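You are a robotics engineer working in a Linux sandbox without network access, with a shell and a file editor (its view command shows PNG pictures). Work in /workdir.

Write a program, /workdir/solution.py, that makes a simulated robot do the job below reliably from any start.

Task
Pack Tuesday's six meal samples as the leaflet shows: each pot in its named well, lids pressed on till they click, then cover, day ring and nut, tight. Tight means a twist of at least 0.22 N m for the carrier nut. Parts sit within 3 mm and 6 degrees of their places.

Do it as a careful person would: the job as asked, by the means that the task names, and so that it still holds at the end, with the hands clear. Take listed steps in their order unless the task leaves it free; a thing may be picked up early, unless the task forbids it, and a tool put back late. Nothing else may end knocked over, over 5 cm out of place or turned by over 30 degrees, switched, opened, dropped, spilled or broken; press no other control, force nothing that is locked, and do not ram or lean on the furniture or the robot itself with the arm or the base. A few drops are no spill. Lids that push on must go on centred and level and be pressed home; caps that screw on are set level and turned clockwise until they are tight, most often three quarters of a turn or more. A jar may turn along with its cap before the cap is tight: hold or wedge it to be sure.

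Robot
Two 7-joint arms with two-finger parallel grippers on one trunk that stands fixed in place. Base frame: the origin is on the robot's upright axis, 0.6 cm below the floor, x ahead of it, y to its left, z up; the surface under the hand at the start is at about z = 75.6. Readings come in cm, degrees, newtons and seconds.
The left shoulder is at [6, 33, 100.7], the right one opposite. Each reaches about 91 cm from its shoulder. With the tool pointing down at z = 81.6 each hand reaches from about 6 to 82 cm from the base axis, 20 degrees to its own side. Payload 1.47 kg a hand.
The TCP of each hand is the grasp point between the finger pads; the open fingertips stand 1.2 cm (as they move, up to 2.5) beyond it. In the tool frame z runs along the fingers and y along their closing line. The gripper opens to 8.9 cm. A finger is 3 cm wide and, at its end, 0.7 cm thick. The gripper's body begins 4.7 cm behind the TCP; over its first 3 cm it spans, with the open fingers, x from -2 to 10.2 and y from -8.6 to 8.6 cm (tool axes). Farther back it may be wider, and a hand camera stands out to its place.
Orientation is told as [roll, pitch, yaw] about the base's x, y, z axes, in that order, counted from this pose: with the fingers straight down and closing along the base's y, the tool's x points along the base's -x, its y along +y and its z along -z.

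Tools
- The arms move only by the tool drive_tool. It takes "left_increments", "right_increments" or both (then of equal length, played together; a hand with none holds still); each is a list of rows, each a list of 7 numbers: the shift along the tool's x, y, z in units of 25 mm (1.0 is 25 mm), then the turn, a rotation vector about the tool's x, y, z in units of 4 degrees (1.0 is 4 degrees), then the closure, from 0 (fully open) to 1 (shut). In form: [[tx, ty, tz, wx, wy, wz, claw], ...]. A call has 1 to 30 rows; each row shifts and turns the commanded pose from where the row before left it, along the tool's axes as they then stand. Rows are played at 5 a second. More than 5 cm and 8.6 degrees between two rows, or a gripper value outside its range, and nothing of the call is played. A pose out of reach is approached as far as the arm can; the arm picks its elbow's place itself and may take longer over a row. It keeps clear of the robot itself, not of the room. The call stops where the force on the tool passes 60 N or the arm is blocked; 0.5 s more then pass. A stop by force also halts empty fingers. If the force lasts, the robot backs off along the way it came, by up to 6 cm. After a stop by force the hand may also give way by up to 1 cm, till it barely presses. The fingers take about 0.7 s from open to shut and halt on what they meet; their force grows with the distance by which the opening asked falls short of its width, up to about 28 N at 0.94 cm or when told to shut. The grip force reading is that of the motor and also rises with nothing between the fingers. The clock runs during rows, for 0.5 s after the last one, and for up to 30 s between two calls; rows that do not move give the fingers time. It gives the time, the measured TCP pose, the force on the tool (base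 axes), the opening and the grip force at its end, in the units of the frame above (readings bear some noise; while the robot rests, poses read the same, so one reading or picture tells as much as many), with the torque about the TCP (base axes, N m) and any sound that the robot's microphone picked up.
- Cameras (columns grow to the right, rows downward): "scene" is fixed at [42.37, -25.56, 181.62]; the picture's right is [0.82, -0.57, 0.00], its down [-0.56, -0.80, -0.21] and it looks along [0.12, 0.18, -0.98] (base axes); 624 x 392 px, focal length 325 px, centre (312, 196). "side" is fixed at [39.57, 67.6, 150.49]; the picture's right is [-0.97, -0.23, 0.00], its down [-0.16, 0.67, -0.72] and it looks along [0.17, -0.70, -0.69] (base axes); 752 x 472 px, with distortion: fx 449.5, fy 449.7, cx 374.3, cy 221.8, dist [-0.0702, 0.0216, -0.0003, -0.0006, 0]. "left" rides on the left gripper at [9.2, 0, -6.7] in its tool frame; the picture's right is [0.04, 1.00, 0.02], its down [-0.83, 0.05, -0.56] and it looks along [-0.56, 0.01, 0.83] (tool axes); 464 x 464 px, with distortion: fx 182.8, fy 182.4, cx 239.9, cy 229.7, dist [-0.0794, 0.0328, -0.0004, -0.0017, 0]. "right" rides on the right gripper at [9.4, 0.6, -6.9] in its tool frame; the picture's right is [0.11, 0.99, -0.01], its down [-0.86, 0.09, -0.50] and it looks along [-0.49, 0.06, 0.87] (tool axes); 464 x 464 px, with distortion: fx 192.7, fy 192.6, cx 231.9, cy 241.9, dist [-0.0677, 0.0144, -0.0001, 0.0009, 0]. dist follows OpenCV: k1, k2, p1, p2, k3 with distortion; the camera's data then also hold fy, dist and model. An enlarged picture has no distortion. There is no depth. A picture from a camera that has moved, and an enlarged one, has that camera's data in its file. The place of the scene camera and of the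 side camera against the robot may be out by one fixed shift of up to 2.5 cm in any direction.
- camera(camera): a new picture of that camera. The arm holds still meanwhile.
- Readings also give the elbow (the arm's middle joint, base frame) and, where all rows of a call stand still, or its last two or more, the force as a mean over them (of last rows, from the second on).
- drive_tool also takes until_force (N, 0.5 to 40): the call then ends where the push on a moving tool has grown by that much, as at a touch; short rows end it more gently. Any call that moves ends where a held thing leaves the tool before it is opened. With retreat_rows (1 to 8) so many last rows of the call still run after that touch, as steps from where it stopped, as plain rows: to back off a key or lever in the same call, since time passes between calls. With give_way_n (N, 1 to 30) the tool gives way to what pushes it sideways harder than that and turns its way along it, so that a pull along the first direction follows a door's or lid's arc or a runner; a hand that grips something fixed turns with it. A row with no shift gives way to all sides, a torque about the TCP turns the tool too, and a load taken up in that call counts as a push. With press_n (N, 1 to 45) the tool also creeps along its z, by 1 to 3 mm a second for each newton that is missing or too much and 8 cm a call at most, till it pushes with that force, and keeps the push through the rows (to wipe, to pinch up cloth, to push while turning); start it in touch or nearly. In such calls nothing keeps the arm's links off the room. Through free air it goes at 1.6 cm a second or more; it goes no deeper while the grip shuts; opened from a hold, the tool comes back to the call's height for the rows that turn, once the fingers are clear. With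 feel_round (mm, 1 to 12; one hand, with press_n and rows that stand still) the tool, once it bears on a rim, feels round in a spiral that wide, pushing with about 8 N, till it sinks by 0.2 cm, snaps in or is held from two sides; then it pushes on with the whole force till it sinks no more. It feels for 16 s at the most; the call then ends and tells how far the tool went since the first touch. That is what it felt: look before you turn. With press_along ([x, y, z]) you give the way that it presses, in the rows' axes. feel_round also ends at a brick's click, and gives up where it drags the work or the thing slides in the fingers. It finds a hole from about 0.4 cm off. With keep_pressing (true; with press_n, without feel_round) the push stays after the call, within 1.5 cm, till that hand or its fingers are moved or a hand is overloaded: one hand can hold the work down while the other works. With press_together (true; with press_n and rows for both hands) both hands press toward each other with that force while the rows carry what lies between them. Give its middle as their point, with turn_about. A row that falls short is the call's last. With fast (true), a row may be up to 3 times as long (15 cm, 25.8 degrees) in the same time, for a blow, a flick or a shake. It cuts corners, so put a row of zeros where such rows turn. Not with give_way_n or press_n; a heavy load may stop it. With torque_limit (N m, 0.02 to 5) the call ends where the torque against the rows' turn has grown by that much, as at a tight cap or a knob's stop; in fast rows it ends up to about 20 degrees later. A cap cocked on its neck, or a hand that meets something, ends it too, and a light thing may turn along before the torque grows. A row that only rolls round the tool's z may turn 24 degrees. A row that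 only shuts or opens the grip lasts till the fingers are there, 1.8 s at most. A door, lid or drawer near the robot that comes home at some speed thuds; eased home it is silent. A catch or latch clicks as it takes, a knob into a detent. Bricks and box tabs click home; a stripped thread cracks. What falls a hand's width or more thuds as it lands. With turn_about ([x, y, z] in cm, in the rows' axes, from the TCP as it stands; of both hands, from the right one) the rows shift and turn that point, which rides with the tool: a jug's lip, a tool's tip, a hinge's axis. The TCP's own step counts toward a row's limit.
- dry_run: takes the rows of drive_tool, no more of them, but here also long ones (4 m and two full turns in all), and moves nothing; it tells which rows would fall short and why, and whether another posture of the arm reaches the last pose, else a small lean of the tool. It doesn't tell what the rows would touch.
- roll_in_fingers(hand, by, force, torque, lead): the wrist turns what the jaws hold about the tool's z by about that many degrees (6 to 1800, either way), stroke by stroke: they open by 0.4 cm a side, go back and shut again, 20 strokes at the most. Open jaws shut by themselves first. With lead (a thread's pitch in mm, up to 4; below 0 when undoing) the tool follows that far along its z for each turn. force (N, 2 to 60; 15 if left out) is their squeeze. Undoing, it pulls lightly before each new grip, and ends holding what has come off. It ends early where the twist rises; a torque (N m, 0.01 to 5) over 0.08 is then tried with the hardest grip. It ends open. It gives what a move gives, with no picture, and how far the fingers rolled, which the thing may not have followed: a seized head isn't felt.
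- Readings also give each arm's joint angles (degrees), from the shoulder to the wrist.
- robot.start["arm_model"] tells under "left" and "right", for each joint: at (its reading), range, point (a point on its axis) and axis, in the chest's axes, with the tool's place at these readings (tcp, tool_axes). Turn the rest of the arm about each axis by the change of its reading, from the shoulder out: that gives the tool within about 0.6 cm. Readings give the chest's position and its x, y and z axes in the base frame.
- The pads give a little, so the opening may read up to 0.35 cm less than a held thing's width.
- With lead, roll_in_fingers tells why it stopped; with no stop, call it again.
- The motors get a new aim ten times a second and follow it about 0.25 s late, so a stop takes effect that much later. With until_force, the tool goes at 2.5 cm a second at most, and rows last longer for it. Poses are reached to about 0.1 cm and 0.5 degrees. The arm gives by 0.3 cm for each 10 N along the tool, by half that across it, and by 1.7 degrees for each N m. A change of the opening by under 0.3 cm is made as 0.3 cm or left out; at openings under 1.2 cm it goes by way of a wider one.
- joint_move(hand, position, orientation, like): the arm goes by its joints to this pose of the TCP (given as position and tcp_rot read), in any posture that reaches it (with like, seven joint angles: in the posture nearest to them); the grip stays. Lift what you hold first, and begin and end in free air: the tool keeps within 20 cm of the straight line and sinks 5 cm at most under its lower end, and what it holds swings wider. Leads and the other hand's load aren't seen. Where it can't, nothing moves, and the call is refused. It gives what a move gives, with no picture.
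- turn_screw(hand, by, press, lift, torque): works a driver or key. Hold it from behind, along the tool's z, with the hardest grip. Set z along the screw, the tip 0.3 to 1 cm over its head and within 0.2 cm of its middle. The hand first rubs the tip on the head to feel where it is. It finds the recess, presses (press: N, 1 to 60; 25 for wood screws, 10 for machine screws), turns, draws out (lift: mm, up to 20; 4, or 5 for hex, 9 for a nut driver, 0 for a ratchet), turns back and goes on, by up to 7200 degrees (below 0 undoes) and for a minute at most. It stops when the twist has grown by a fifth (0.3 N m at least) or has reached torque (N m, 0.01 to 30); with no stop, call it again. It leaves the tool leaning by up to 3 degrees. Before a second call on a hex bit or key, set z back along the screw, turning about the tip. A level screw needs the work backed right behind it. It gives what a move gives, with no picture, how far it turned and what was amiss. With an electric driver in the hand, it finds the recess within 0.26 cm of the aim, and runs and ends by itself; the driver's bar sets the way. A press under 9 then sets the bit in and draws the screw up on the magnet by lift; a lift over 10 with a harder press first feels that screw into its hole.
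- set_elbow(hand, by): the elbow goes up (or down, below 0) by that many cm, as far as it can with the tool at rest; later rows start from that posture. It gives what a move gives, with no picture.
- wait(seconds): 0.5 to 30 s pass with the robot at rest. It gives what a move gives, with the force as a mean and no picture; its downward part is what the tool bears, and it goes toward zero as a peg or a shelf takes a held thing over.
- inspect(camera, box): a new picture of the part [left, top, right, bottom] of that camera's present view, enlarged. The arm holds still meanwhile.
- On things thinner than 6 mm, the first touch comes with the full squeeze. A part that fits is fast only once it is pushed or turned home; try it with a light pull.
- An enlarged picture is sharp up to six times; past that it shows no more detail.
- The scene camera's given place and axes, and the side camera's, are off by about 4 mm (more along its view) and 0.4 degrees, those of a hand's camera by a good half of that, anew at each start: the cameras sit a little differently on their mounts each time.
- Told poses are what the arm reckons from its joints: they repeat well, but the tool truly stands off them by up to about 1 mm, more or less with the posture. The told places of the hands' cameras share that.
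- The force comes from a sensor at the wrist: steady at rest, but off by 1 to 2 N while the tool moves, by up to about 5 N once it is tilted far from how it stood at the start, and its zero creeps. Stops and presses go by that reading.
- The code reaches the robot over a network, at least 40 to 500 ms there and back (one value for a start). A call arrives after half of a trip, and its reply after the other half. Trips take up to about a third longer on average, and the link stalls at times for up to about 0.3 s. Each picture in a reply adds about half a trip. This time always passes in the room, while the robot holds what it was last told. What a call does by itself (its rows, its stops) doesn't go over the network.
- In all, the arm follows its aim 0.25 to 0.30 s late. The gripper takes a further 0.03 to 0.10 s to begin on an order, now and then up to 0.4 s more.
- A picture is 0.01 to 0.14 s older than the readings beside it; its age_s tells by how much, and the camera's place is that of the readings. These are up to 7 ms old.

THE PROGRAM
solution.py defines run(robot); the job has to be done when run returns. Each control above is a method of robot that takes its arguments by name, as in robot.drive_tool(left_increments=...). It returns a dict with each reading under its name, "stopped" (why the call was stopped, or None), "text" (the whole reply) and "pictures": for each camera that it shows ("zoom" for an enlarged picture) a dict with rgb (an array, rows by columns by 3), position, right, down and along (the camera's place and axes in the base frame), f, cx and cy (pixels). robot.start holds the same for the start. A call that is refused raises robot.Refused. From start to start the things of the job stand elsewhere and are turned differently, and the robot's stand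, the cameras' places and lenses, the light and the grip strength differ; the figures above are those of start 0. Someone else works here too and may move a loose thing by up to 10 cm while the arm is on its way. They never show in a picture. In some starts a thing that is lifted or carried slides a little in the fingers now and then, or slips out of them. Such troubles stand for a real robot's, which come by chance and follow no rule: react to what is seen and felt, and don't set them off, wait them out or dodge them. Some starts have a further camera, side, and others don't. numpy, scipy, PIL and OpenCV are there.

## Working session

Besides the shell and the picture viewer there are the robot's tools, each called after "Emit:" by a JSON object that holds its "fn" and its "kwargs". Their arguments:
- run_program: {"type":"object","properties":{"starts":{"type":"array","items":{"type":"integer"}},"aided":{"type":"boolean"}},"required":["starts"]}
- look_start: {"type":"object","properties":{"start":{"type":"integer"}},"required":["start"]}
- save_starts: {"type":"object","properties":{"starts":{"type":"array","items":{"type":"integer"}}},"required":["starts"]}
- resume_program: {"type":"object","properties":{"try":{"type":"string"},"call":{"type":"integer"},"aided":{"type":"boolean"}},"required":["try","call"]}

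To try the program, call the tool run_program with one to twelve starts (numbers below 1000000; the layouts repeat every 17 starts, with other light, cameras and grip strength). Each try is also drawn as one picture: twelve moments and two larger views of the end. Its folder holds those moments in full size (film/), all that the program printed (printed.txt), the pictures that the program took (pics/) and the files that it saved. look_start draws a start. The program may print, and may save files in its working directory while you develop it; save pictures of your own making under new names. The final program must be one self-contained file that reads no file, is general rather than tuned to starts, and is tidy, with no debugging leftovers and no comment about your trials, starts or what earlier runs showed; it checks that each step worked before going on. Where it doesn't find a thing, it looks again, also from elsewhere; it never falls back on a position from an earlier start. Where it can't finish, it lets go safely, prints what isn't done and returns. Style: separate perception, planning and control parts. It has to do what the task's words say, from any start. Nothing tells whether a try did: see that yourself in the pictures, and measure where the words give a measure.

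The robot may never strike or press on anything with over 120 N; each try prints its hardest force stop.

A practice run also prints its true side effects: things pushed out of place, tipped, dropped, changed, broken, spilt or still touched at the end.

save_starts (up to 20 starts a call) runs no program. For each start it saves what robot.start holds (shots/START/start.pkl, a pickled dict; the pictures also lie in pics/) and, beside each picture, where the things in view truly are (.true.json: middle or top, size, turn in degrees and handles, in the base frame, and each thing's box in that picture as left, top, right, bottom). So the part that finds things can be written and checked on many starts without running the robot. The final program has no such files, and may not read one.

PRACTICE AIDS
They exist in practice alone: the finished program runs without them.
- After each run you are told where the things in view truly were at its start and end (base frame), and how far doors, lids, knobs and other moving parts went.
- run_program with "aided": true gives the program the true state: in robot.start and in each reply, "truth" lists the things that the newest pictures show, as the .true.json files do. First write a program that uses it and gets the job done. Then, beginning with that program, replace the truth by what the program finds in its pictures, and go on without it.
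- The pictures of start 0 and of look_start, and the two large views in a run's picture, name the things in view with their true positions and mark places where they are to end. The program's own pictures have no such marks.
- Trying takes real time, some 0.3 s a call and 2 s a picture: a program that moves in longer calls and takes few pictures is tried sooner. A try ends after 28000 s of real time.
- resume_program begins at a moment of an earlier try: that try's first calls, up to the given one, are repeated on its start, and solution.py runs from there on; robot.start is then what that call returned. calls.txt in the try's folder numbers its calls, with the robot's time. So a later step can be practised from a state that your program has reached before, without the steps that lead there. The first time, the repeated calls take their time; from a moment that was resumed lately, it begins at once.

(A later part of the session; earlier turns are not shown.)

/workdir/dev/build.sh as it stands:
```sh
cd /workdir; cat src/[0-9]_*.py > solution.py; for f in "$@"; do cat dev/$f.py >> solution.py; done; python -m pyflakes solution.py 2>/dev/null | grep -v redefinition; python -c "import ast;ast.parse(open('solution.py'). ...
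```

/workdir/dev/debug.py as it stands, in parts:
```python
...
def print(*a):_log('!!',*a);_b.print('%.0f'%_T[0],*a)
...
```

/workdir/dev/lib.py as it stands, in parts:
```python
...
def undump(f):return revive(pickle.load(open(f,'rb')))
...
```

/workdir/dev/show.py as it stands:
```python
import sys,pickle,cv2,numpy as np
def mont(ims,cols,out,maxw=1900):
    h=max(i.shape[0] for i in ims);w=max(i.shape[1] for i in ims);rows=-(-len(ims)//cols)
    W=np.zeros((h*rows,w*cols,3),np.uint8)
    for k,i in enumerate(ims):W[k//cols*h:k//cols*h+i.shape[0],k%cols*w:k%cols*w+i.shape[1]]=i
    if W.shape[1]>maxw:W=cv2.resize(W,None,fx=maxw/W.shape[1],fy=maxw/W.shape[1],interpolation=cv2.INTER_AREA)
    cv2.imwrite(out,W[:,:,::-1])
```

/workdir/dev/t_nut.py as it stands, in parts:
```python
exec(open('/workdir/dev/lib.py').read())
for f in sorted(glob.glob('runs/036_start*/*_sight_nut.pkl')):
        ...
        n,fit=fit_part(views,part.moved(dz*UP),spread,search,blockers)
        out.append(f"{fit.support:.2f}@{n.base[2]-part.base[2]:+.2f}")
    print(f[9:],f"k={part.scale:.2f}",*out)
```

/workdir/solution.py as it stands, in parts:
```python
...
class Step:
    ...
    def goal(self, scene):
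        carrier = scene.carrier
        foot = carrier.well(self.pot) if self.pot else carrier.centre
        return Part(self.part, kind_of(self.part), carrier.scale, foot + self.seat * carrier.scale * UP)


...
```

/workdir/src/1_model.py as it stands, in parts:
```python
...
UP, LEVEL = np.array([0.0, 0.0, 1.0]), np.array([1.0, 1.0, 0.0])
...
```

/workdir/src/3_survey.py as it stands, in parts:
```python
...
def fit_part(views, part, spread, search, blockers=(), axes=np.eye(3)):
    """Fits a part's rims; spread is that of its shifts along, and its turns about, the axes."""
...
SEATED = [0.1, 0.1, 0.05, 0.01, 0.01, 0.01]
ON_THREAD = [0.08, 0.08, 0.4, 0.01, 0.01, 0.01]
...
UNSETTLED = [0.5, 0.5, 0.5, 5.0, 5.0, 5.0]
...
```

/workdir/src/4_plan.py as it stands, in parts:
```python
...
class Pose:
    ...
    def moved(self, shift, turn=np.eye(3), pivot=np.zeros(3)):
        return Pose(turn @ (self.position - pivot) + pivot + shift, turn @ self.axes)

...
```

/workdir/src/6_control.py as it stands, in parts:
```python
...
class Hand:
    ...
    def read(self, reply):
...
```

```bash
cd /workdir && cat > dev/t_nut2.py <<'E'
exec(open('/workdir/dev/lib.py').read())
for f in sorted(glob.glob('runs/036_start*/*_check_seat.pkl')+glob.glob('runs/024_start*/*_check_seat.pkl')):
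    try: views,part,spread,search,blockers,axes=undump(f)
    except Exception as e: continue
    if part.kind!='nut': continue
    out=[]
    try:
        n,fit=fit_part(views,part,SEATED,0.3,blockers);out.append(f"seated {fit.support:.2f}")
        n,fit=fit_part(views,part,UNSETTLED,0.8,blockers);out.append(f"askew {fit.support:.2f} {fit.values}")
        for dz in (0,-0.35,-0.7):
            n,fit=fit_part(views,part.moved(dz*UP),ON_THREAD,0.6,blockers)
            out.append(f"{fit.support:.2f}@{n.base[2]-part.base[2]:+.2f}")
    except Exception as e: out.append(repr(e)[:60])
    print(f[5:],f"k={part.scale:.2f}",*out)
E
time python dev/t_nut2.py
```

```text
024_start108/361_check_seat.pkl k=1.02 seated 0.97 askew 0.97 [0.12 0.03 0.11 0.26 0.03 0.  ] 0.98@+0.12 0.97@+0.11 0.36@-0.81
024_start109/326_check_seat.pkl k=1.02 seated 0.96 askew 0.96 [ 0.11  0.    0.01 -0.37  0.21 -0.  ] 0.96@+0.02 0.96@+0.02 0.40@-0.61
024_start110/341_check_seat.pkl k=1.00 seated 0.93 askew 0.96 [ 0.14 -0.03  0.12 -0.07  0.4   0.  ] 0.95@+0.13 0.95@+0.13 0.32@-0.48
024_start111/366_check_seat.pkl k=0.98 seated 0.87 askew 0.88 [0.15 0.09 0.02 0.05 0.89 0.  ] 0.88@+0.03 0.88@+0.03 0.35@-1.03
024_start113/341_check_seat.pkl k=1.00 seated 0.98 askew 0.98 [ 0.23  0.01  0.13 -0.38  0.22  0.  ] 0.98@+0.15 0.98@+0.15 0.37@-0.88
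024_start114/335_check_seat.pkl k=0.88 seated 0.86 askew 0.86 [ 0.03  0.01 -0.04 -0.18  0.65  0.  ] 0.86@-0.05 0.85@-0.06 0.31@-0.82
024_start115/332_check_seat.pkl k=0.89 seated 0.96 askew 0.96 [ 0.07  0.02  0.04  0.38  0.61 -0.  ] 0.95@+0.02 0.95@+0.02 0.39@-1.16
024_start120/367_check_seat.pkl k=0.92 seated 0.91 askew 0.92 [ 0.05  0.06 -0.   -0.3   0.84  0.  ] 0.91@-0.02 0.91@-0.03 0.41@-0.81
024_start121/311_check_seat.pkl k=0.93 seated 0.91 askew 0.91 [ 0.12 -0.   -0.01 -0.88  0.87 -0.  ] 0.91@-0.04 0.91@-0.04 0.39@-1.06
024_start123/398_check_seat.pkl k=1.00 seated 0.85 askew 0.86 [ 0.19 -0.02  0.06 -1.2   0.67  0.  ] 0.85@+0.09 0.85@+0.09 0.35@-1.02
036_start119012/345_check_seat.pkl k=0.88 seated 0.83 askew 0.83 [ 0.14  0.02 -0.05 -0.65  1.    0.  ] 0.83@-0.04 0.83@-0.04 0.41@-0.96
036_start170000/353_check_seat.pkl k=1.00 seated 0.95 askew 0.97 [0.14 0.09 0.2  0.18 0.64 0.  ] 0.97@+0.19 0.38@-0.31 0.48@-0.75
036_start170000/463_check_seat.pkl k=1.00 seated 0.87 askew 0.94 [ 0.07  0.07 -0.6   0.02  0.94  0.  ] 0.96@-0.61 0.95@-0.62 0.96@-0.62
036_start17015/332_check_seat.pkl k=0.88 seated 0.94 askew 0.94 [ 0.2   0.01 -0.07  0.21  0.19 -0.  ] 0.94@-0.05 0.94@-0.05 0.53@-1.21
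036_start340001/340_check_seat.pkl k=0.92 seated 0.92 askew 0.92 [ 0.13  0.02  0.06 -0.58  0.35 -0.  ] 0.93@+0.05 0.93@+0.05 0.51@-1.36
036_start34009/314_check_seat.pkl k=0.98 seated 0.84 askew 0.85 [ 0.17 -0.01 -0.01 -0.2   0.61 -0.  ] 0.85@+0.00 0.84@-0.00 0.30@-0.72
036_start510006/349_check_seat.pkl k=1.02 seated 0.94 askew 0.96 [0.17 0.06 0.11 0.11 0.03 0.  ] 0.96@+0.12 0.96@+0.11 0.29@-0.76
036_start680007/325_check_seat.pkl k=1.02 seated 0.97 askew 0.97 [ 0.14  0.    0.01 -0.23  0.27 -0.  ] 0.97@+0.02 0.97@+0.01 0.31@-1.16
036_start68004/333_check_seat.pkl k=1.00 seated 0.92 askew 0.91 [ 0.23 -0.04  0.01 -1.03  0.39  0.  ] 0.92@+0.04 0.92@+0.04 0.47@-1.28
036_start85001/319_check_seat.pkl k=0.92 seated 0.91 askew 0.91 [ 0.07 -0.06  0.12 -0.38  0.33 -0.  ] 0.90@+0.10 0.90@+0.10 0.31@-0.60
036_start850012/329_check_seat.pkl k=0.88 seated 0.89 askew 0.89 [ 0.14  0.   -0.05 -0.34  0.41  0.  ] 0.89@-0.05 0.89@-0.04 0.37@-0.99
real	0m4.072s
user	0m3.356s
sys	0m0.146s
```

```bash
cd /workdir && dev/E <<'E'
sub(3,'''def find_held(view, part, axes):''','''def find_seated(view, part, blockers=()):
    """Fits a part in its seat; the nut may stand anywhere from there down its thread."""
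    if part.kind != "nut":
        return fit_part([view], part, SEATED, 0.3, blockers)
    options = [fit_part([view], part.moved(-drop * UP), ON_THREAD, 0.6, blockers) for drop in (0, 0.35, 0.7)]
    return max(options, key=lambda option: option[1].support)


def find_held(view, part, axes):''')
sub(8,'''_, seated_fit = fit_part([view], goal.moved(offset), SEATED, 0.3, cores)''','''_, seated_fit = find_seated(view, goal.moved(offset), cores)''')
sub(8,'''nut, fit = fit_part([view], self.scene.packed["nut"], ON_THREAD, 0.6)''','''nut, fit = find_seated(view, self.scene.packed["nut"])''')
E
bash dev/build.sh; python dev/lint.py; wc -l solution.py; grep -n "open(\|pickle\|truth\|imwrite\|debug" solution.py; awk 'length>112' solution.py | head; python - <<'E'
print([(211111+50003*k,(211111+50003*k)%17) for k in range(24)])
E
```

```text
UNDEFINED self in top 190
UNDEFINED self in top 285
unused globals set()
unused members set()
unknown attributes {'drive_tool', 'camera', 'Refused', 'start', 'joint_move', 'inspect'}
1982 solution.py
[(211111, 5), (261114, 11), (311117, 0), (361120, 6), (411123, 12), (461126, 1), (511129, 7), (561132, 13), (611135, 2), (661138, 8), (711141, 14), (761144, 3), (811147, 9), (861150, 15), (911153, 4), (961156, 10), (1011159, 16), (1061162, 5), (1111165, 11), (1161168, 0), (1211171, 6), (1261174, 12), (1311177, 1), (1361180, 7)]
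```

Emit:
{"fn": "run_program", "kwargs": {"starts": [211111,261114,311117,361120,411123,461126,511129,561132,611135,661138,711141,761144]}}

```text
start 211111: the program ran to its end; ended at 945 s after 416 calls; force stops 0; side effects: none; picture: runs/037_start211111/film.png
truly, at the start (base frame, cm): sample carrier middle [47.5, 8.4, 80.3], turned -101.0 degrees; soup sample pot middle [50.6, -26.8, 77.5], turned -135.0 degrees; stew sample pot middle [44.5, 34.6, 77.5], turned -14.0 degrees; peas sample pot middle [45.3, 42.3, 77.5], turned 157.0 degrees; mash sample pot middle [43.1, 23.6, 77.5], turned -132.0 degrees; carrots sample pot middle [46.3, -9.3, 77.5], turned -140.0 degrees; berries sample pot middle [49.4, -16.5, 77.5], turned -61.0 degrees; carrier cover middle [55.6, 31.7, 75.5], turned 70.0 degrees; tuesday ring middle [56.0, -16.7, 75.2], turned -12.0 degrees; sample lid middle [34.4, 22.9, 75.4], turned -21.0 degrees; sample lid middle [35.0, 40.0, 75.4], turned 39.0 degrees; sample lid middle [34.5, 30.9, 75.4], turned -43.0 degrees; sample lid middle [41.1, -26.9, 75.4], turned 11.0 degrees; sample lid middle [36.7, -10.8, 75.4], turned 160.0 degrees; sample lid middle [40.7, -19.6, 75.4], turned 52.0 degrees; carrier nut middle [64.9, -10.5, 75.5], turned 134.0 degrees
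truly, at the end (base frame, cm): sample carrier middle [47.5, 8.4, 80.3], turned -101.0 degrees; soup sample pot middle [48.8, 15.5, 78.3], turned -109.0 degrees; stew sample pot middle [54.2, 10.7, 78.3], turned -34.0 degrees; peas sample pot middle [52.8, 3.7, 78.3], turned 103.0 degrees; mash sample pot middle [46.0, 1.3, 78.3], turned 178.0 degrees; carrots sample pot middle [40.5, 6.1, 78.3], turned -129.0 degrees; berries sample pot middle [41.9, 13.2, 78.3], turned -31.0 degrees; carrier cover middle [47.4, 8.4, 82.7], turned 45.0 degrees; tuesday ring middle [47.4, 8.4, 84.3], turned 18.0 degrees; sample lid middle [46.0, 1.3, 80.9], turned -85.0 degrees; sample lid middle [54.2, 10.7, 80.9], turned 88.0 degrees; sample lid middle [41.9, 13.2, 80.9], turned 167.0 degrees; sample lid middle [48.8, 15.5, 80.9], turned 69.0 degrees; sample lid middle [40.5, 6.1, 80.9], turned -140.0 degrees; sample lid middle [52.8, 3.7, 80.9], turned 27.0 degrees; carrier nut middle [47.5, 8.4, 85.9], turned -7.0 degrees
All is packed, every lid clicked and the nut took 0.59 N m.

start 261114: the program ran to its end; ended at 978 s after 414 calls; force stops 0; side effects: none; picture: runs/037_start261114/film.png
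truly, at the start (base frame, cm): sample carrier middle [62.6, 11.5, 82.0], turned -90.0 degrees; soup sample pot middle [59.4, -23.0, 79.2], turned 6.0 degrees; stew sample pot middle [58.3, 44.4, 79.2], turned 133.0 degrees; peas sample pot middle [60.6, 27.2, 79.2], turned -65.0 degrees; mash sample pot middle [61.1, -16.5, 79.2], turned -154.0 degrees; carrots sample pot middle [60.8, -8.3, 79.2], turned 130.0 degrees; berries sample pot middle [60.6, 33.9, 79.2], turned -107.0 degrees; carrier cover middle [72.7, 35.4, 77.2], turned -9.0 degrees; tuesday ring middle [69.5, -16.2, 76.9], turned 24.0 degrees; sample lid middle [52.4, 26.9, 77.1], turned 87.0 degrees; sample lid middle [50.2, 46.6, 77.1], turned -123.0 degrees; sample lid middle [52.0, 36.2, 77.1], turned -41.0 degrees; sample lid middle [51.2, -23.0, 77.1], turned -129.0 degrees; sample lid middle [49.5, -8.3, 77.1], turned 165.0 degrees; sample lid middle [50.6, -15.4, 77.1], turned 27.0 degrees; carrier nut middle [77.7, -11.1, 77.2], turned -23.0 degrees
truly, at the end (base frame, cm): sample carrier middle [62.6, 11.5, 82.0], turned -90.0 degrees; soup sample pot middle [62.5, 18.8, 79.9], turned 11.0 degrees; stew sample pot middle [68.8, 15.0, 79.9], turned 105.0 degrees; peas sample pot middle [68.7, 7.8, 79.9], turned -88.0 degrees; mash sample pot middle [62.4, 4.3, 79.9], turned -119.0 degrees; carrots sample pot middle [56.1, 7.9, 79.9], turned 135.0 degrees; berries sample pot middle [56.1, 15.2, 79.9], turned -136.0 degrees; carrier cover middle [62.5, 11.5, 84.4], turned -33.0 degrees; tuesday ring middle [62.5, 11.5, 86.0], turned 85.0 degrees; sample lid middle [68.7, 7.8, 82.6], turned 39.0 degrees; sample lid middle [62.4, 4.3, 82.6], turned 134.0 degrees; sample lid middle [68.8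, 15.0, 82.6], turned -10.0 degrees; sample lid middle [62.5, 18.8, 82.6], turned 99.0 degrees; sample lid middle [56.1, 7.9, 82.6], turned -99.0 degrees; sample lid middle [56.1, 15.2, 82.6], turned -45.0 degrees; carrier nut middle [62.6, 11.5, 87.6], turned -67.0 degrees
All is packed, every lid clicked and the nut took 0.41 N m.

start 311117: the program ran to its end; ended at 924 s after 409 calls; force stops 0; side effects: none; picture: runs/037_start311117/film.png
truly, at the start (base frame, cm): sample carrier middle [62.3, -3.1, 81.9], turned -98.0 degrees; soup sample pot middle [59.2, -29.2, 79.1], turned -14.0 degrees; stew sample pot middle [62.4, 28.2, 79.1], turned 115.0 degrees; peas sample pot middle [61.2, 21.2, 79.1], turned 69.0 degrees; mash sample pot middle [57.7, -19.3, 79.1], turned 122.0 degrees; carrots sample pot middle [59.5, 13.5, 79.1], turned 99.0 degrees; berries sample pot middle [59.6, -36.0, 79.1], turned -124.0 degrees; carrier cover middle [74.6, 16.6, 77.0], turned 121.0 degrees; tuesday ring middle [66.3, -29.8, 76.7], turned -25.0 degrees; sample lid middle [52.7, 16.2, 76.9], turned -68.0 degrees; sample lid middle [51.9, 33.0, 76.9], turned -55.0 degrees; sample lid middle [54.1, 24.0, 76.9], turned -26.0 degrees; sample lid middle [47.2, -37.1, 76.9], turned -76.0 degrees; sample lid middle [48.4, -20.2, 76.9], turned -153.0 degrees; sample lid middle [48.8, -29.7, 76.9], turned -55.0 degrees; carrier nut middle [77.0, -22.6, 77.0], turned -87.0 degrees
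truly, at the end (base frame, cm): sample carrier middle [62.2, -3.1, 81.9], turned -98.0 degrees; soup sample pot middle [63.2, 4.2, 79.8], turned 15.0 degrees; stew sample pot middle [68.9, -0.6, 79.8], turned 146.0 degrees; peas sample pot middle [67.8, -7.7, 79.8], turned 135.0 degrees; mash sample pot middle [61.0, -10.4, 79.8], turned 152.0 degrees; carrots sample pot middle [55.3, -5.8, 79.8], turned 87.0 degrees; berries sample pot middle [56.4, 1.4, 79.8], turned -76.0 degrees; carrier cover middle [62.3, -3.1, 84.3], turned 129.0 degrees; tuesday ring middle [62.3, -3.1, 85.9], turned -1.0 degrees; sample lid middle [68.9, -0.6, 82.4], turned -15.0 degrees; sample lid middle [61.0, -10.4, 82.4], turned -177.0 degrees; sample lid middle [63.2, 4.2, 82.4], turned -80.0 degrees; sample lid middle [55.3, -5.8, 82.4], turned 8.0 degrees; sample lid middle [67.8, -7.7, 82.4], turned 110.0 degrees; sample lid middle [56.4, 1.4, 82.4], turned -49.0 degrees; carrier nut middle [62.2, -3.1, 87.4], turned -110.0 degrees
All is packed, every lid clicked and the nut took 0.58 N m.

start 361120: the program ran to its end; ended at 1192 s after 472 calls; force stops 0; side effects: none; picture: runs/037_start361120/film.png
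truly, at the start (base frame, cm): sample carrier middle [55.7, 1.1, 81.4], turned -93.0 degrees; soup sample pot middle [52.5, 36.6, 78.5], turned -12.0 degrees; stew sample pot middle [52.3, -14.2, 78.5], turned 152.0 degrees; peas sample pot middle [51.1, 27.0, 78.5], turned -106.0 degrees; mash sample pot middle [49.5, -34.0, 78.5], turned 177.0 degrees; carrots sample pot middle [51.4, 17.5, 78.5], turned 15.0 degrees; berries sample pot middle [50.4, -26.0, 78.5], turned -63.0 degrees; carrier cover middle [66.0, 25.6, 76.5], turned 108.0 degrees; tuesday ring middle [59.1, -25.0, 76.1], turned -69.0 degrees; sample lid middle [43.4, 20.3, 76.3], turned -48.0 degrees; sample lid middle [43.4, 35.1, 76.3], turned -146.0 degrees; sample lid middle [42.6, 27.8, 76.3], turned -100.0 degrees; sample lid middle [40.4, -32.9, 76.3], turned -127.0 degrees; sample lid middle [44.3, -14.8, 76.3], turned 152.0 degrees; sample lid middle [40.9, -22.6, 76.3], turned -34.0 degrees; carrier nut middle [66.5, -21.4, 76.5], turned -81.0 degrees
truly, at the end (base frame, cm): sample carrier middle [55.7, 1.1, 81.4], turned -93.0 degrees; soup sample pot middle [55.9, 8.5, 79.2], turned -71.0 degrees; stew sample pot middle [62.1, 4.4, 79.2], turned -180.0 degrees; peas sample pot middle [61.7, -2.9, 79.2], turned -130.0 degrees; mash sample pot middle [55.1, -6.3, 79.2], turned -137.0 degrees; carrots sample pot middle [48.9, -2.2, 79.2], turned 3.0 degrees; berries sample pot middle [49.4, 5.3, 79.2], turned -22.0 degrees; carrier cover middle [55.6, 1.1, 83.8], turned 84.0 degrees; tuesday ring middle [55.6, 1.1, 85.4], turned -46.0 degrees; sample lid middle [62.1, 4.4, 81.9], turned -90.0 degrees; sample lid middle [49.4, 5.3, 81.9], turned 117.0 degrees; sample lid middle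 [48.9, -2.2, 81.9], turned -160.0 degrees; sample lid middle [55.1, -6.3, 81.9], turned 9.0 degrees; sample lid middle [61.7, -2.9, 81.9], turned 129.0 degrees; sample lid middle [55.9, 8.5, 81.9], turned -22.0 degrees; carrier nut middle [55.7, 1.1, 87.0], turned 52.0 degrees
Setback: the fingers met something on their way down to the nut.
Setback: the fingers met something on their way down to the nut.
All is packed, every lid clicked and the nut took 0.39 N m.

start 411123: the program ran to its end; ended at 777 s after 385 calls; force stops 0; side effects: none; picture: runs/037_start411123/film.png
truly, at the start (base frame, cm): sample carrier middle [57.0, 16.1, 81.4], turned -90.0 degrees; soup sample pot middle [54.8, 47.0, 78.9], turned -116.0 degrees; stew sample pot middle [57.1, -17.7, 78.9], turned 140.0 degrees; peas sample pot middle [55.9, -11.8, 78.9], turned -125.0 degrees; mash sample pot middle [56.6, 33.4, 78.9], turned -11.0 degrees; carrots sample pot middle [57.9, -6.4, 78.9], turned -36.0 degrees; berries sample pot middle [54.0, 40.9, 78.9], turned -18.0 degrees; carrier cover middle [65.9, 43.2, 77.1], turned -28.0 degrees; tuesday ring middle [62.5, -11.6, 76.9], turned -71.0 degrees; sample lid middle [48.5, 30.7, 77.0], turned -37.0 degrees; sample lid middle [48.2, 45.0, 77.0], turned 0.0 degrees; sample lid middle [46.7, 38.3, 77.0], turned -54.0 degrees; sample lid middle [48.3, -19.8, 77.0], turned 84.0 degrees; sample lid middle [50.5, -3.0, 77.0], turned 65.0 degrees; sample lid middle [47.6, -12.5, 77.0], turned -59.0 degrees; carrier nut middle [72.0, -8.9, 77.1], turned 137.0 degrees
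truly, at the end (base frame, cm): sample carrier middle [56.9, 16.1, 81.4], turned -90.0 degrees; soup sample pot middle [56.8, 22.5, 79.6], turned -87.0 degrees; stew sample pot middle [62.3, 19.2, 79.6], turned -157.0 degrees; peas sample pot middle [62.3, 12.9, 79.6], turned -173.0 degrees; mash sample pot middle [56.8, 9.6, 79.6], turned -70.0 degrees; carrots sample pot middle [51.2, 12.8, 79.6], turned -18.0 degrees; berries sample pot middle [51.3, 19.4, 79.6], turned -78.0 degrees; carrier cover middle [56.8, 16.1, 83.5], turned -52.0 degrees; tuesday ring middle [57.0, 16.0, 84.9], turned -13.0 degrees; sample lid middle [51.2, 12.8, 81.9], turned 53.0 degrees; sample lid middle [62.3, 19.2, 81.9], turned 21.0 degrees; sample lid middle [56.8, 22.5, 81.9], turned -84.0 degrees; sample lid middle [56.8, 9.6, 81.9], turned -145.0 degrees; sample lid middle [62.3, 12.9, 81.9], turned 23.0 degrees; sample lid middle [51.3, 19.4, 81.9], turned -18.0 degrees; carrier nut middle [56.9, 16.1, 86.3], turned 35.0 degrees
All is packed, every lid clicked and the nut took 0.41 N m.

start 461126: the program ran to its end; ended at 920 s after 283 calls; force stops 0; side effects: none; picture: runs/037_start461126/film.png
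truly, at the start (base frame, cm): sample carrier middle [57.4, 19.5, 80.0], turned -73.0 degrees; soup sample pot middle [50.1, 1.3, 77.4], turned -102.0 degrees; stew sample pot middle [50.7, -6.5, 77.4], turned -3.0 degrees; peas sample pot middle [47.4, 43.9, 77.4], turned -148.0 degrees; mash sample pot middle [50.8, -14.1, 77.4], turned 36.0 degrees; carrots sample pot middle [49.0, 33.3, 77.4], turned 83.0 degrees; berries sample pot middle [49.1, 50.6, 77.4], turned -39.0 degrees; carrier cover middle [59.6, 43.7, 75.6], turned -35.0 degrees; tuesday ring middle [61.3, -5.5, 75.3], turned 168.0 degrees; sample lid middle [42.4, 33.2, 75.5], turned 136.0 degrees; sample lid middle [39.8, 50.8, 75.5], turned 106.0 degrees; sample lid middle [41.1, 40.8, 75.5], turned -74.0 degrees; sample lid middle [43.4, -14.9, 75.5], turned 3.0 degrees; sample lid middle [42.5, 1.8, 75.5], turned 146.0 degrees; sample lid middle [42.3, -6.3, 75.5], turned -116.0 degrees; carrier nut middle [66.9, 0.6, 75.6], turned 176.0 degrees
truly, at the end (base frame, cm): sample carrier middle [57.4, 19.5, 80.0], turned -73.0 degrees; soup sample pot middle [55.5, 25.8, 78.1], turned -11.0 degrees; stew sample pot middle [62.0, 24.2, 78.1], turned 21.0 degrees; peas sample pot middle [64.0, 17.9, 78.1], turned 134.0 degrees; mash sample pot middle [50.8, -14.1, 77.4], turned 36.0 degrees; carrots sample pot middle [49.0, 33.1, 77.4], turned 84.0 degrees; berries sample pot middle [50.7, 39.6, 77.1], turned 7.0 degrees; carrier cover middle [59.6, 43.7, 75.6], turned -35.0 degrees; tuesday ring middle [61.3, -5.5, 75.3], turned 168.0 degrees; sample lid middle [42.4, 33.2, 75.5], turned 136.0 degrees; sample lid middle [39.8, 50.8, 75.5], turned 106.0 degrees; sample lid middle [41.1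, 40.8, 75.5], turned -74.0 degrees; sample lid middle [43.4, -14.9, 75.5], turned 3.0 degrees; sample lid middle [42.5, 1.8, 75.5], turned 146.0 degrees; sample lid middle [42.3, -6.3, 75.5], turned -116.0 degrees; carrier nut middle [66.9, 0.6, 75.6], turned 176.0 degrees
Setback: the berries pot slipped out of the left hand.
Setback: the fingers met something on their way down to the berries pot.
Setback: the fingers met something on their way down to the berries pot.
Setback: the fingers met something on their way down to the berries pot.
Setback: the fingers met something on their way down to the berries pot.
Setback: the fingers met something on their way down to the berries pot.
Setback: the fingers met something on their way down to the berries pot.
Not done: berries pot, carrots pot, mash pot, lid on the peas pot, lid on the stew pot, lid on the soup pot, lid on the berries pot, lid on the carrots pot, lid on the mash pot, cover, day ring, nut

start 511129: the program ran to its end; ended at 771 s after 381 calls; force stops 0; side effects: none; picture: runs/037_start511129/film.png
truly, at the start (base frame, cm): sample carrier middle [62.6, 14.9, 82.3], turned -87.0 degrees; soup sample pot middle [59.1, 30.6, 79.5], turned 74.0 degrees; stew sample pot middle [56.8, 47.3, 79.5], turned -49.0 degrees; peas sample pot middle [60.0, -0.9, 79.5], turned 52.0 degrees; mash sample pot middle [61.2, -18.7, 79.5], turned 69.0 degrees; carrots sample pot middle [61.8, -10.1, 79.5], turned 1.0 degrees; berries sample pot middle [55.9, 38.1, 79.5], turned -95.0 degrees; carrier cover middle [70.4, 41.3, 77.4], turned 101.0 degrees; tuesday ring middle [71.5, -9.3, 77.1], turned -150.0 degrees; sample lid middle [49.5, 30.9, 77.3], turned -153.0 degrees; sample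 lid middle [46.9, 47.9, 77.3], turned -30.0 degrees; sample lid middle [47.7, 38.1, 77.3], turned 111.0 degrees; sample lid middle [52.8, -20.7, 77.3], turned 116.0 degrees; sample lid middle [50.4, -2.7, 77.3], turned 27.0 degrees; sample lid middle [53.8, -10.6, 77.3], turned 96.0 degrees; carrier nut middle [76.6, -4.4, 77.4], turned 110.0 degrees
truly, at the end (base frame, cm): sample carrier middle [62.5, 14.9, 82.3], turned -87.0 degrees; soup sample pot middle [62.2, 22.2, 80.2], turned 128.0 degrees; stew sample pot middle [68.7, 18.9, 80.2], turned -72.0 degrees; peas sample pot middle [69.1, 11.4, 80.2], turned 59.0 degrees; mash sample pot middle [63.0, 7.5, 80.2], turned -39.0 degrees; carrots sample pot middle [56.4, 10.8, 80.2], turned -29.0 degrees; berries sample pot middle [56.0, 18.2, 80.2], turned -126.0 degrees; carrier cover middle [62.6, 15.0, 84.8], turned 78.0 degrees; tuesday ring middle [62.6, 15.0, 86.4], turned -96.0 degrees; sample lid middle [68.7, 18.9, 82.9], turned -117.0 degrees; sample lid middle [56.4, 10.8, 83.0], turned -77.0 degrees; sample lid middle [62.2, 22.2, 82.9], turned -33.0 degrees; sample lid middle [56.0, 18.2, 82.9], turned 171.0 degrees; sample lid middle [63.0, 7.5, 82.9], turned -81.0 degrees; sample lid middle [69.2, 11.4, 83.0], turned 115.0 degrees; carrier nut middle [62.5, 14.9, 88.0], turned -108.0 degrees
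All is packed, every lid clicked and the nut took 0.42 N m.

start 561132: the program ran to its end; ended at 1232 s after 509 calls; force stops 0; side effects: none; picture: runs/037_start561132/film.png
truly, at the start (base frame, cm): sample carrier middle [48.8, -3.4, 81.0], turned -101.0 degrees; soup sample pot middle [46.9, -33.9, 78.5], turned -126.0 degrees; stew sample pot middle [45.1, -26.4, 78.5], turned 160.0 degrees; peas sample pot middle [48.5, -19.2, 78.5], turned -120.0 degrees; mash sample pot middle [50.7, 24.0, 78.5], turned 154.0 degrees; carrots sample pot middle [50.0, 15.6, 78.5], turned 165.0 degrees; berries sample pot middle [51.9, 30.5, 78.5], turned -144.0 degrees; carrier cover middle [62.6, 22.4, 76.7], turned 55.0 degrees; tuesday ring middle [55.4, -26.7, 76.4], turned -72.0 degrees; sample lid middle [42.1, 13.5, 76.6], turned 58.0 degrees; sample lid middle [43.6, 30.9, 76.6], turned 112.0 degrees; sample lid middle [43.2, 22.9, 76.6], turned -42.0 degrees; sample lid middle [39.9, -35.3, 76.6], turned -56.0 degrees; sample lid middle [37.6, -19.5, 76.6], turned -12.0 degrees; sample lid middle [37.4, -26.4, 76.6], turned 15.0 degrees; carrier nut middle [60.5, -22.5, 76.7], turned -59.0 degrees
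truly, at the end (base frame, cm): sample carrier middle [48.8, -3.4, 81.0], turned -101.0 degrees; soup sample pot middle [50.0, 3.1, 79.2], turned -104.0 degrees; stew sample pot middle [54.9, -1.3, 79.2], turned 111.0 degrees; peas sample pot middle [53.6, -7.7, 79.2], turned -108.0 degrees; mash sample pot middle [47.5, -9.9, 79.2], turned 101.0 degrees; carrots sample pot middle [42.6, -5.6, 79.2], turned 159.0 degrees; berries sample pot middle [43.9, 0.9, 79.2], turned 161.0 degrees; carrier cover middle [62.6, 22.4, 76.7], turned 55.0 degrees; tuesday ring middle [55.4, -26.7, 76.4], turned -72.0 degrees; sample lid middle [42.1, 13.5, 76.6], turned 58.0 degrees; sample lid middle [50.0, 3.1, 81.5], turned 28.0 degrees; sample lid middle [54.9, -1.3, 81.5], turned -115.0 degrees; sample lid middle [53.6, -7.7, 81.5], turned -80.0 degrees; sample lid middle [37.6, -19.5, 76.6], turned -12.0 degrees; sample lid middle [49.6, 23.1, 76.6], turned 167.0 degrees; carrier nut middle [60.5, -22.5, 76.7], turned -59.0 degrees
Setback: the lid slipped out of the left hand.
Setback: the lid doesn't go into its seat.
Setback: the lid doesn't go into its seat.
Setback: the lid doesn't go into its seat.
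Setback: the lid doesn't go into its seat.
Setback: the lid doesn't go into its seat.
Setback: the lid isn't where it was.
Not done: lid on the berries pot, lid on the carrots pot, lid on the mash pot, cover, day ring, nut

start 611135: the program ran to its end; ended at 940 s after 393 calls; force stops 0; side effects: none; picture: runs/037_start611135/film.png
truly, at the start (base frame, cm): sample carrier middle [46.7, 13.0, 81.5], turned -84.0 degrees; soup sample pot middle [48.5, 37.5, 78.8], turned -133.0 degrees; stew sample pot middle [50.1, 29.4, 78.8], turned -177.0 degrees; peas sample pot middle [48.9, -5.0, 78.8], turned -18.0 degrees; mash sample pot middle [49.5, -20.7, 78.8], turned 52.0 degrees; carrots sample pot middle [47.3, -12.8, 78.8], turned 156.0 degrees; berries sample pot middle [49.3, 47.4, 78.8], turned -23.0 degrees; carrier cover middle [59.7, 35.2, 77.0], turned 96.0 degrees; tuesday ring middle [57.7, -12.2, 76.7], turned -157.0 degrees; sample lid middle [39.7, 31.9, 76.9], turned -86.0 degrees; sample lid middle [41.3, 45.5, 76.9], turned 152.0 degrees; sample lid middle [39.3, 38.8, 76.9], turned 86.0 degrees; sample lid middle [41.1, -21.3, 76.9], turned 88.0 degrees; sample lid middle [40.5, -3.9, 76.9], turned 38.0 degrees; sample lid middle [39.9, -13.8, 76.9], turned -179.0 degrees; carrier nut middle [61.0, -6.2, 77.0], turned 141.0 degrees
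truly, at the end (base frame, cm): sample carrier middle [46.7, 13.0, 81.5], turned -84.0 degrees; soup sample pot middle [46.0, 19.7, 79.5], turned -96.0 degrees; stew sample pot middle [52.2, 16.9, 79.5], turned 171.0 degrees; peas sample pot middle [52.9, 10.2, 79.5], turned -17.0 degrees; mash sample pot middle [47.3, 6.2, 79.5], turned 94.0 degrees; carrots sample pot middle [41.1, 9.1, 79.5], turned -174.0 degrees; berries sample pot middle [40.4, 15.8, 79.5], turned -82.0 degrees; carrier cover middle [46.6, 13.1, 83.7], turned 60.0 degrees; tuesday ring middle [46.7, 13.1, 85.2], turned -120.0 degrees; sample lid middle [47.3, 6.2, 82.0], turned 119.0 degrees; sample lid middle [40.4, 15.8, 82.0], turned 109.0 degrees; sample lid middle [41.1, 9.1, 82.0], turned 45.0 degrees; sample lid middle [46.0, 19.7, 82.0], turned 160.0 degrees; sample lid middle [52.9, 10.2, 82.0], turned -4.0 degrees; sample lid middle [52.2, 16.9, 82.0], turned 140.0 degrees; carrier nut middle [46.7, 13.0, 86.7], turned 30.0 degrees
All is packed, every lid clicked and the nut took 0.38 N m.

start 661138: the program ran to its end; ended at 947 s after 411 calls; force stops 0; side effects: none; picture: runs/037_start661138/film.png
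truly, at the start (base frame, cm): sample carrier middle [54.3, 4.3, 80.9], turned 4.0 degrees; soup sample pot middle [48.5, 36.3, 78.1], turned 146.0 degrees; stew sample pot middle [48.6, -27.8, 78.1], turned -5.0 degrees; peas sample pot middle [50.8, -20.0, 78.1], turned 119.0 degrees; mash sample pot middle [50.7, 19.4, 78.1], turned 12.0 degrees; carrots sample pot middle [47.9, 27.9, 78.1], turned 118.0 degrees; berries sample pot middle [50.0, -11.6, 78.1], turned -7.0 degrees; carrier cover middle [60.7, 29.4, 76.1], turned -103.0 degrees; tuesday ring middle [57.8, -22.1, 75.8], turned -158.0 degrees; sample lid middle [39.4, 20.1, 76.0], turned 4.0 degrees; sample lid middle [38.6, 39.6, 76.0], turned 154.0 degrees; sample lid middle [38.8, 30.5, 76.0], turned -27.0 degrees; sample lid middle [38.4, -29.7, 76.0], turned -89.0 degrees; sample lid middle [40.6, -10.4, 76.0], turned 130.0 degrees; sample lid middle [38.1, -21.7, 76.0], turned 58.0 degrees; carrier nut middle [64.8, -19.0, 76.1], turned -82.0 degrees
truly, at the end (base frame, cm): sample carrier middle [54.3, 4.3, 80.9], turned 4.0 degrees; soup sample pot middle [46.9, 3.9, 78.9], turned 110.0 degrees; stew sample pot middle [50.1, 10.4, 78.9], turned 31.0 degrees; peas sample pot middle [57.4, 10.8, 78.9], turned 125.0 degrees; mash sample pot middle [61.4, 4.8, 78.9], turned 72.0 degrees; carrots sample pot middle [58.2, -1.7, 78.9], turned 65.0 degrees; berries sample pot middle [51.0, -2.3, 78.9], turned -13.0 degrees; carrier cover middle [54.3, 4.3, 83.3], turned -127.0 degrees; tuesday ring middle [54.2, 4.3, 84.9], turned -127.0 degrees; sample lid middle [58.2, -1.7, 81.5], turned -15.0 degrees; sample lid middle [61.4, 4.8, 81.5], turned 58.0 degrees; sample lid middle [57.4, 10.8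, 81.5], turned -62.0 degrees; sample lid middle [51.0, -2.3, 81.5], turned 17.0 degrees; sample lid middle [50.1, 10.4, 81.5], turned 97.0 degrees; sample lid middle [46.9, 3.9, 81.5], turned 135.0 degrees; carrier nut middle [54.3, 4.3, 86.5], turned 15.0 degrees
All is packed, every lid clicked and the nut took 0.40 N m.

start 711141: the program ran to its end; ended at 892 s after 405 calls; force stops 0; side effects: none; picture: runs/037_start711141/film.png
truly, at the start (base frame, cm): sample carrier middle [54.8, 1.8, 82.0], turned -87.0 degrees; soup sample pot middle [47.8, 37.3, 79.3], turned -144.0 degrees; stew sample pot middle [52.3, 19.8, 79.3], turned -120.0 degrees; peas sample pot middle [56.3, -30.3, 79.3], turned -153.0 degrees; mash sample pot middle [49.5, 26.9, 79.3], turned 24.0 degrees; carrots sample pot middle [56.1, -15.0, 79.3], turned 67.0 degrees; berries sample pot middle [54.2, -23.1, 79.3], turned 9.0 degrees; carrier cover middle [63.2, 28.1, 77.3], turned 154.0 degrees; tuesday ring middle [63.7, -24.6, 77.0], turned 68.0 degrees; sample lid middle [41.7, 19.5, 77.2], turned -3.0 degrees; sample lid middle [40.4, 37.3, 77.2], turned -159.0 degrees; sample lid middle [40.8, 27.6, 77.2], turned -164.0 degrees; sample lid middle [49.0, -32.5, 77.2], turned 111.0 degrees; sample lid middle [47.2, -14.9, 77.2], turned -167.0 degrees; sample lid middle [46.3, -25.0, 77.2], turned 16.0 degrees; carrier nut middle [73.2, -20.8, 77.3], turned -95.0 degrees
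truly, at the end (base frame, cm): sample carrier middle [54.7, 1.9, 82.0], turned -86.0 degrees; soup sample pot middle [54.2, 8.9, 80.0], turned -102.0 degrees; stew sample pot middle [60.6, 5.7, 80.0], turned -119.0 degrees; peas sample pot middle [61.0, -1.1, 80.0], turned -143.0 degrees; mash sample pot middle [55.1, -5.2, 80.0], turned -13.0 degrees; carrots sample pot middle [48.7, -2.1, 80.0], turned 38.0 degrees; berries sample pot middle [48.3, 5.2, 80.0], turned 64.0 degrees; carrier cover middle [54.7, 1.8, 84.4], turned 100.0 degrees; tuesday ring middle [54.7, 1.9, 85.9], turned 92.0 degrees; sample lid middle [48.7, -2.1, 82.6], turned -27.0 degrees; sample lid middle [55.1, -5.2, 82.6], turned 99.0 degrees; sample lid middle [54.2, 8.9, 82.6], turned 172.0 degrees; sample lid middle [60.6, 5.7, 82.6], turned 112.0 degrees; sample lid middle [61.0, -1.1, 82.6], turned 149.0 degrees; sample lid middle [48.3, 5.2, 82.6], turned 70.0 degrees; carrier nut middle [54.7, 1.9, 87.5], turned 73.0 degrees
All is packed, every lid clicked and the nut took 0.44 N m.

start 761144: the program ran to its end; ended at 1034 s after 412 calls; force stops 0; side effects: none; picture: runs/037_start761144/film.png
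truly, at the start (base frame, cm): sample carrier middle [56.3, 1.9, 80.5], turned -108.0 degrees; soup sample pot middle [58.0, 34.2, 77.6], turned -55.0 degrees; stew sample pot middle [55.3, 17.9, 77.6], turned -175.0 degrees; peas sample pot middle [51.8, -24.7, 77.6], turned -2.0 degrees; mash sample pot middle [53.0, -34.7, 77.6], turned 41.0 degrees; carrots sample pot middle [55.0, -15.6, 77.6], turned -8.0 degrees; berries sample pot middle [55.6, 26.1, 77.6], turned 82.0 degrees; carrier cover middle [67.8, 23.1, 75.6], turned -131.0 degrees; tuesday ring middle [61.2, -25.1, 75.3], turned 87.0 degrees; sample lid middle [44.8, 18.1, 75.5], turned 75.0 degrees; sample lid middle [49.0, 36.3, 75.5], turned -125.0 degrees; sample lid middle [48.2, 28.1, 75.5], turned -165.0 degrees; sample lid middle [43.2, -33.9, 75.5], turned -84.0 degrees; sample lid middle [45.5, -15.1, 75.5], turned -55.0 degrees; sample lid middle [44.1, -25.9, 75.5], turned 97.0 degrees; carrier nut middle [72.2, -18.1, 75.6], turned -11.0 degrees
truly, at the end (base frame, cm): sample carrier middle [56.2, 1.9, 80.5], turned -108.0 degrees; soup sample pot middle [58.4, 8.9, 78.4], turned -31.0 degrees; stew sample pot middle [63.3, 3.4, 78.4], turned 174.0 degrees; peas sample pot middle [61.0, -3.4, 78.4], turned 34.0 degrees; mash sample pot middle [53.8, -5.0, 78.4], turned 77.0 degrees; carrots sample pot middle [48.9, 0.4, 78.4], turned -21.0 degrees; berries sample pot middle [51.3, 7.5, 78.4], turned 47.0 degrees; carrier cover middle [56.2, 2.0, 82.9], turned -159.0 degrees; tuesday ring middle [56.2, 2.0, 84.5], turned 110.0 degrees; sample lid middle [53.8, -5.0, 81.0], turned -159.0 degrees; sample lid middle [58.4, 8.9, 81.0], turned -53.0 degrees; sample lid middle [63.3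, 3.4, 81.0], turned -147.0 degrees; sample lid middle [48.9, 0.4, 81.0], turned -7.0 degrees; sample lid middle [61.0, -3.4, 81.0], turned -121.0 degrees; sample lid middle [51.3, 7.5, 81.0], turned 92.0 degrees; carrier nut middle [56.2, 1.9, 86.1], turned 123.0 degrees
All is packed, every lid clicked and the nut took 0.43 N m.
```

```bash
cd /workdir && cp solution.py out/banked_037.py && ls runs/037_start461126 runs/037_start461126/film; ls runs/037_start461126/pics | grep png | tr '\n' ' '; echo; ls runs/037_start561132/pics | grep png | tr '\n' ' '; sed -n 95,150p runs/037_start461126/calls.txt | cut -c1-200
```

```text
runs/037_start461126:
calls.txt
film
film.png
pics
printed.txt
solution.py

runs/037_start461126/film:
00_0s.png
01_30s.png
02_62s.png
03_106s.png
04_134s.png
05_176s.png
06_222s.png
07_277s.png
08_380s.png
09_572s.png
10_723s.png
11_920s.png
000_left.png 000_right.png 000_scene.png 000_side.png 001_left.png 002_right.png 008_zoom.png 010_zoom.png 013_zoom.png 027_zoom.png 033_zoom.png 039_zoom.png 041_zoom.png 044_zoom.png 048_zoom.png 054_zoom.png 058_zoom.png 060_zoom.png 063_zoom.png 065_zoom.png 068_zoom.png 072_zoom.png 074_zoom.png 077_zoom.png 079_zoom.png 082_zoom.png 089_zoom.png 095_zoom.png 098_zoom.png 105_zoom.png 112_zoom.png 114_zoom.png 121_zoom.png 127_zoom.png 129_zoom.png 139_zoom.png 142_zoom.png 144_zoom.png 146_zoom.png 148_zoom.png 152_zoom.png 154_zoom.png 156_zoom.png 159_zoom.png 162_zoom.png 165_zoom.png 171_zoom.png 174_zoom.png 176_zoom.png 178_zoom.png 180_zoom.png 184_zoom.png 186_zoom.png 188_zoom.png 190_zoom.png 195_zoom.png 198_zoom.png 204_zoom.png 206_zoom.png 208_zoom.png 211_zoom.png 213_zoom.png 216_zoom.png 218_zoom.png 220_zoom.png 222_zoom.png 226_zoom.png 229_zoom.png 235_zoom.png 237_zoom.png 239_zoom.png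 241_zoom.png 244_zoom.png 247_zoom.png 249_zoom.png 251_zoom.png 253_zoom.png 258_zoom.png 261_zoom.png 267_zoom.png 269_zoom.png 271_zoom.png 273_zoom.png 275_zoom.png 280_zoom.png 282_zoom.png 284_zoom.png 286_zoom.png 289_zoom.png 292_zoom.png 298_zoom.png 300_zoom.png 302_zoom.png 304_zoom.png 306_zoom.png 310_zoom.png 312_zoom.png 314_zoom.png 316_zoom.png 320_zoom.png 324_zoom.png 
000_left.png 000_right.png 000_scene.png 000_side.png 001_left.png 002_right.png 008_zoom.png 010_zoom.png 013_zoom.png 025_zoom.png 031_zoom.png 037_zoom.png 039_zoom.png 042_zoom.png 046_zoom.png 051_zoom.png 054_zoom.png 057_zoom.png 059_zoom.png 062_zoom.png 064_zoom.png 068_zoom.png 071_zoom.png 073_zoom.png 075_zoom.png 078_zoom.png 085_zoom.png 090_zoom.png 093_zoom.png 100_zoom.png 105_zoom.png 108_zoom.png 115_zoom.png 120_zoom.png 124_zoom.png 131_zoom.png 137_zoom.png 139_zoom.png 146_zoom.png 152_zoom.png 154_zoom.png 161_zoom.png 166_zoom.png 170_zoom.png 176_zoom.png 183_zoom.png 186_zoom.png 194_zoom.png 200_zoom.png 206_zoom.png 210_zoom.png 220_zoom.png 226_zoom.png 232_zoom.png 235_zoom.png 244_zoom.png 253_zoom.png 255_zoom.png 257_zoom.png 260_zoom.png 262_zoom.png 265_zoom.png 267_zoom.png 269_zoom.png 271_zoom.png 276_zoom.png 282_zoom.png 289_zoom.png 295_zoom.png 303_zoom.png 312_zoom.png 314_zoom.png 316_zoom.png 318_zoom.png 320_zoom.png 323_zoom.png 326_zoom.png 328_zoom.png 330_zoom.png 333_zoom.png 339_zoom.png 346_zoom.png 353_zoom.png 360_zoom.png 370_zoom.png 372_zoom.png 374_zoom.png 376_zoom.png 378_zoom.png 381_zoom.png 383_zoom.png 385_zoom.png 387_zoom.png 391_zoom.png 397_zoom.png 403_zoom.png 410_zoom.png 418_zoom.png 427_zoom.png 429_zoom.png 431_zoom.png 433_zoom.png 435_zoom.png 438_zoom.png 440_zoom.png 442_zoom.png 444_zoom.png 447_zoom.png 453_zoom.png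 459_zoom.png 466_zoom.png 473_zoom.png 481_zoom.png 483_zoom.png 485_zoom.png 488_zoom.png 490_zoom.png 493_zoom.png 495_zoom.png 497_zoom.png 499_zoom.png 501_zoom.png 507_zoom.png 514_zoom.png 520_zoom.png 527_zoom.png 536_zoom.png 538_zoom.png 540_zoom.png 542_zoom.png 544_zoom.png 547_zoom.png 549_zoom.png 551_zoom.png 553_zoom.png 558_zoom.png 95 243.7 s drive_tool
96 246.6 s drive_tool
97 247.9 s drive_tool
98 249.8 s drive_tool
99 250.3 s inspect
100 254.2 s drive_tool
101 254.6 s inspect
102 256.6 s drive_tool
103 260.2 s drive_tool
104 261.5 s drive_tool
105 263.4 s drive_tool
106 266.6 s drive_tool
107 268.0 s drive_tool
108 270.5 s drive_tool
109 273.0 s drive_tool
110 273.4 s inspect
111 277.0 s drive_tool
112 277.4 s inspect
113 281.2 s drive_tool
114 281.6 s inspect
115 285.0 s drive_tool
116 285.4 s inspect
117 289.0 s drive_tool
118 289.4 s inspect
119 292.8 s drive_tool
120 298.9 s drive_tool
121 299.4 s inspect
122 303.1 s drive_tool
123 303.6 s inspect
124 306.7 s drive_tool
125 307.1 s inspect
126 310.8 s drive_tool
127 311.2 s inspect
128 322.9 s drive_tool
129 326.2 s drive_tool
130 326.6 s inspect
131 360.8 s drive_tool
132 361.2 s inspect
133 363.4 s drive_tool
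134 367.0 s drive_tool
135 368.3 s drive_tool
136 370.8 s drive_tool
137 376.0 s drive_tool
138 376.4 s inspect
139 379.8 s drive_tool
140 380.2 s inspect
141 384.0 s drive_tool
142 384.4 s inspect
143 387.7 s drive_tool
144 388.1 s inspect
145 391.7 s drive_tool
146 392.1 s inspect
147 395.5 s drive_tool
148 400.7 s drive_tool
149 401.1 s inspect
150 404.7 s drive_tool
```

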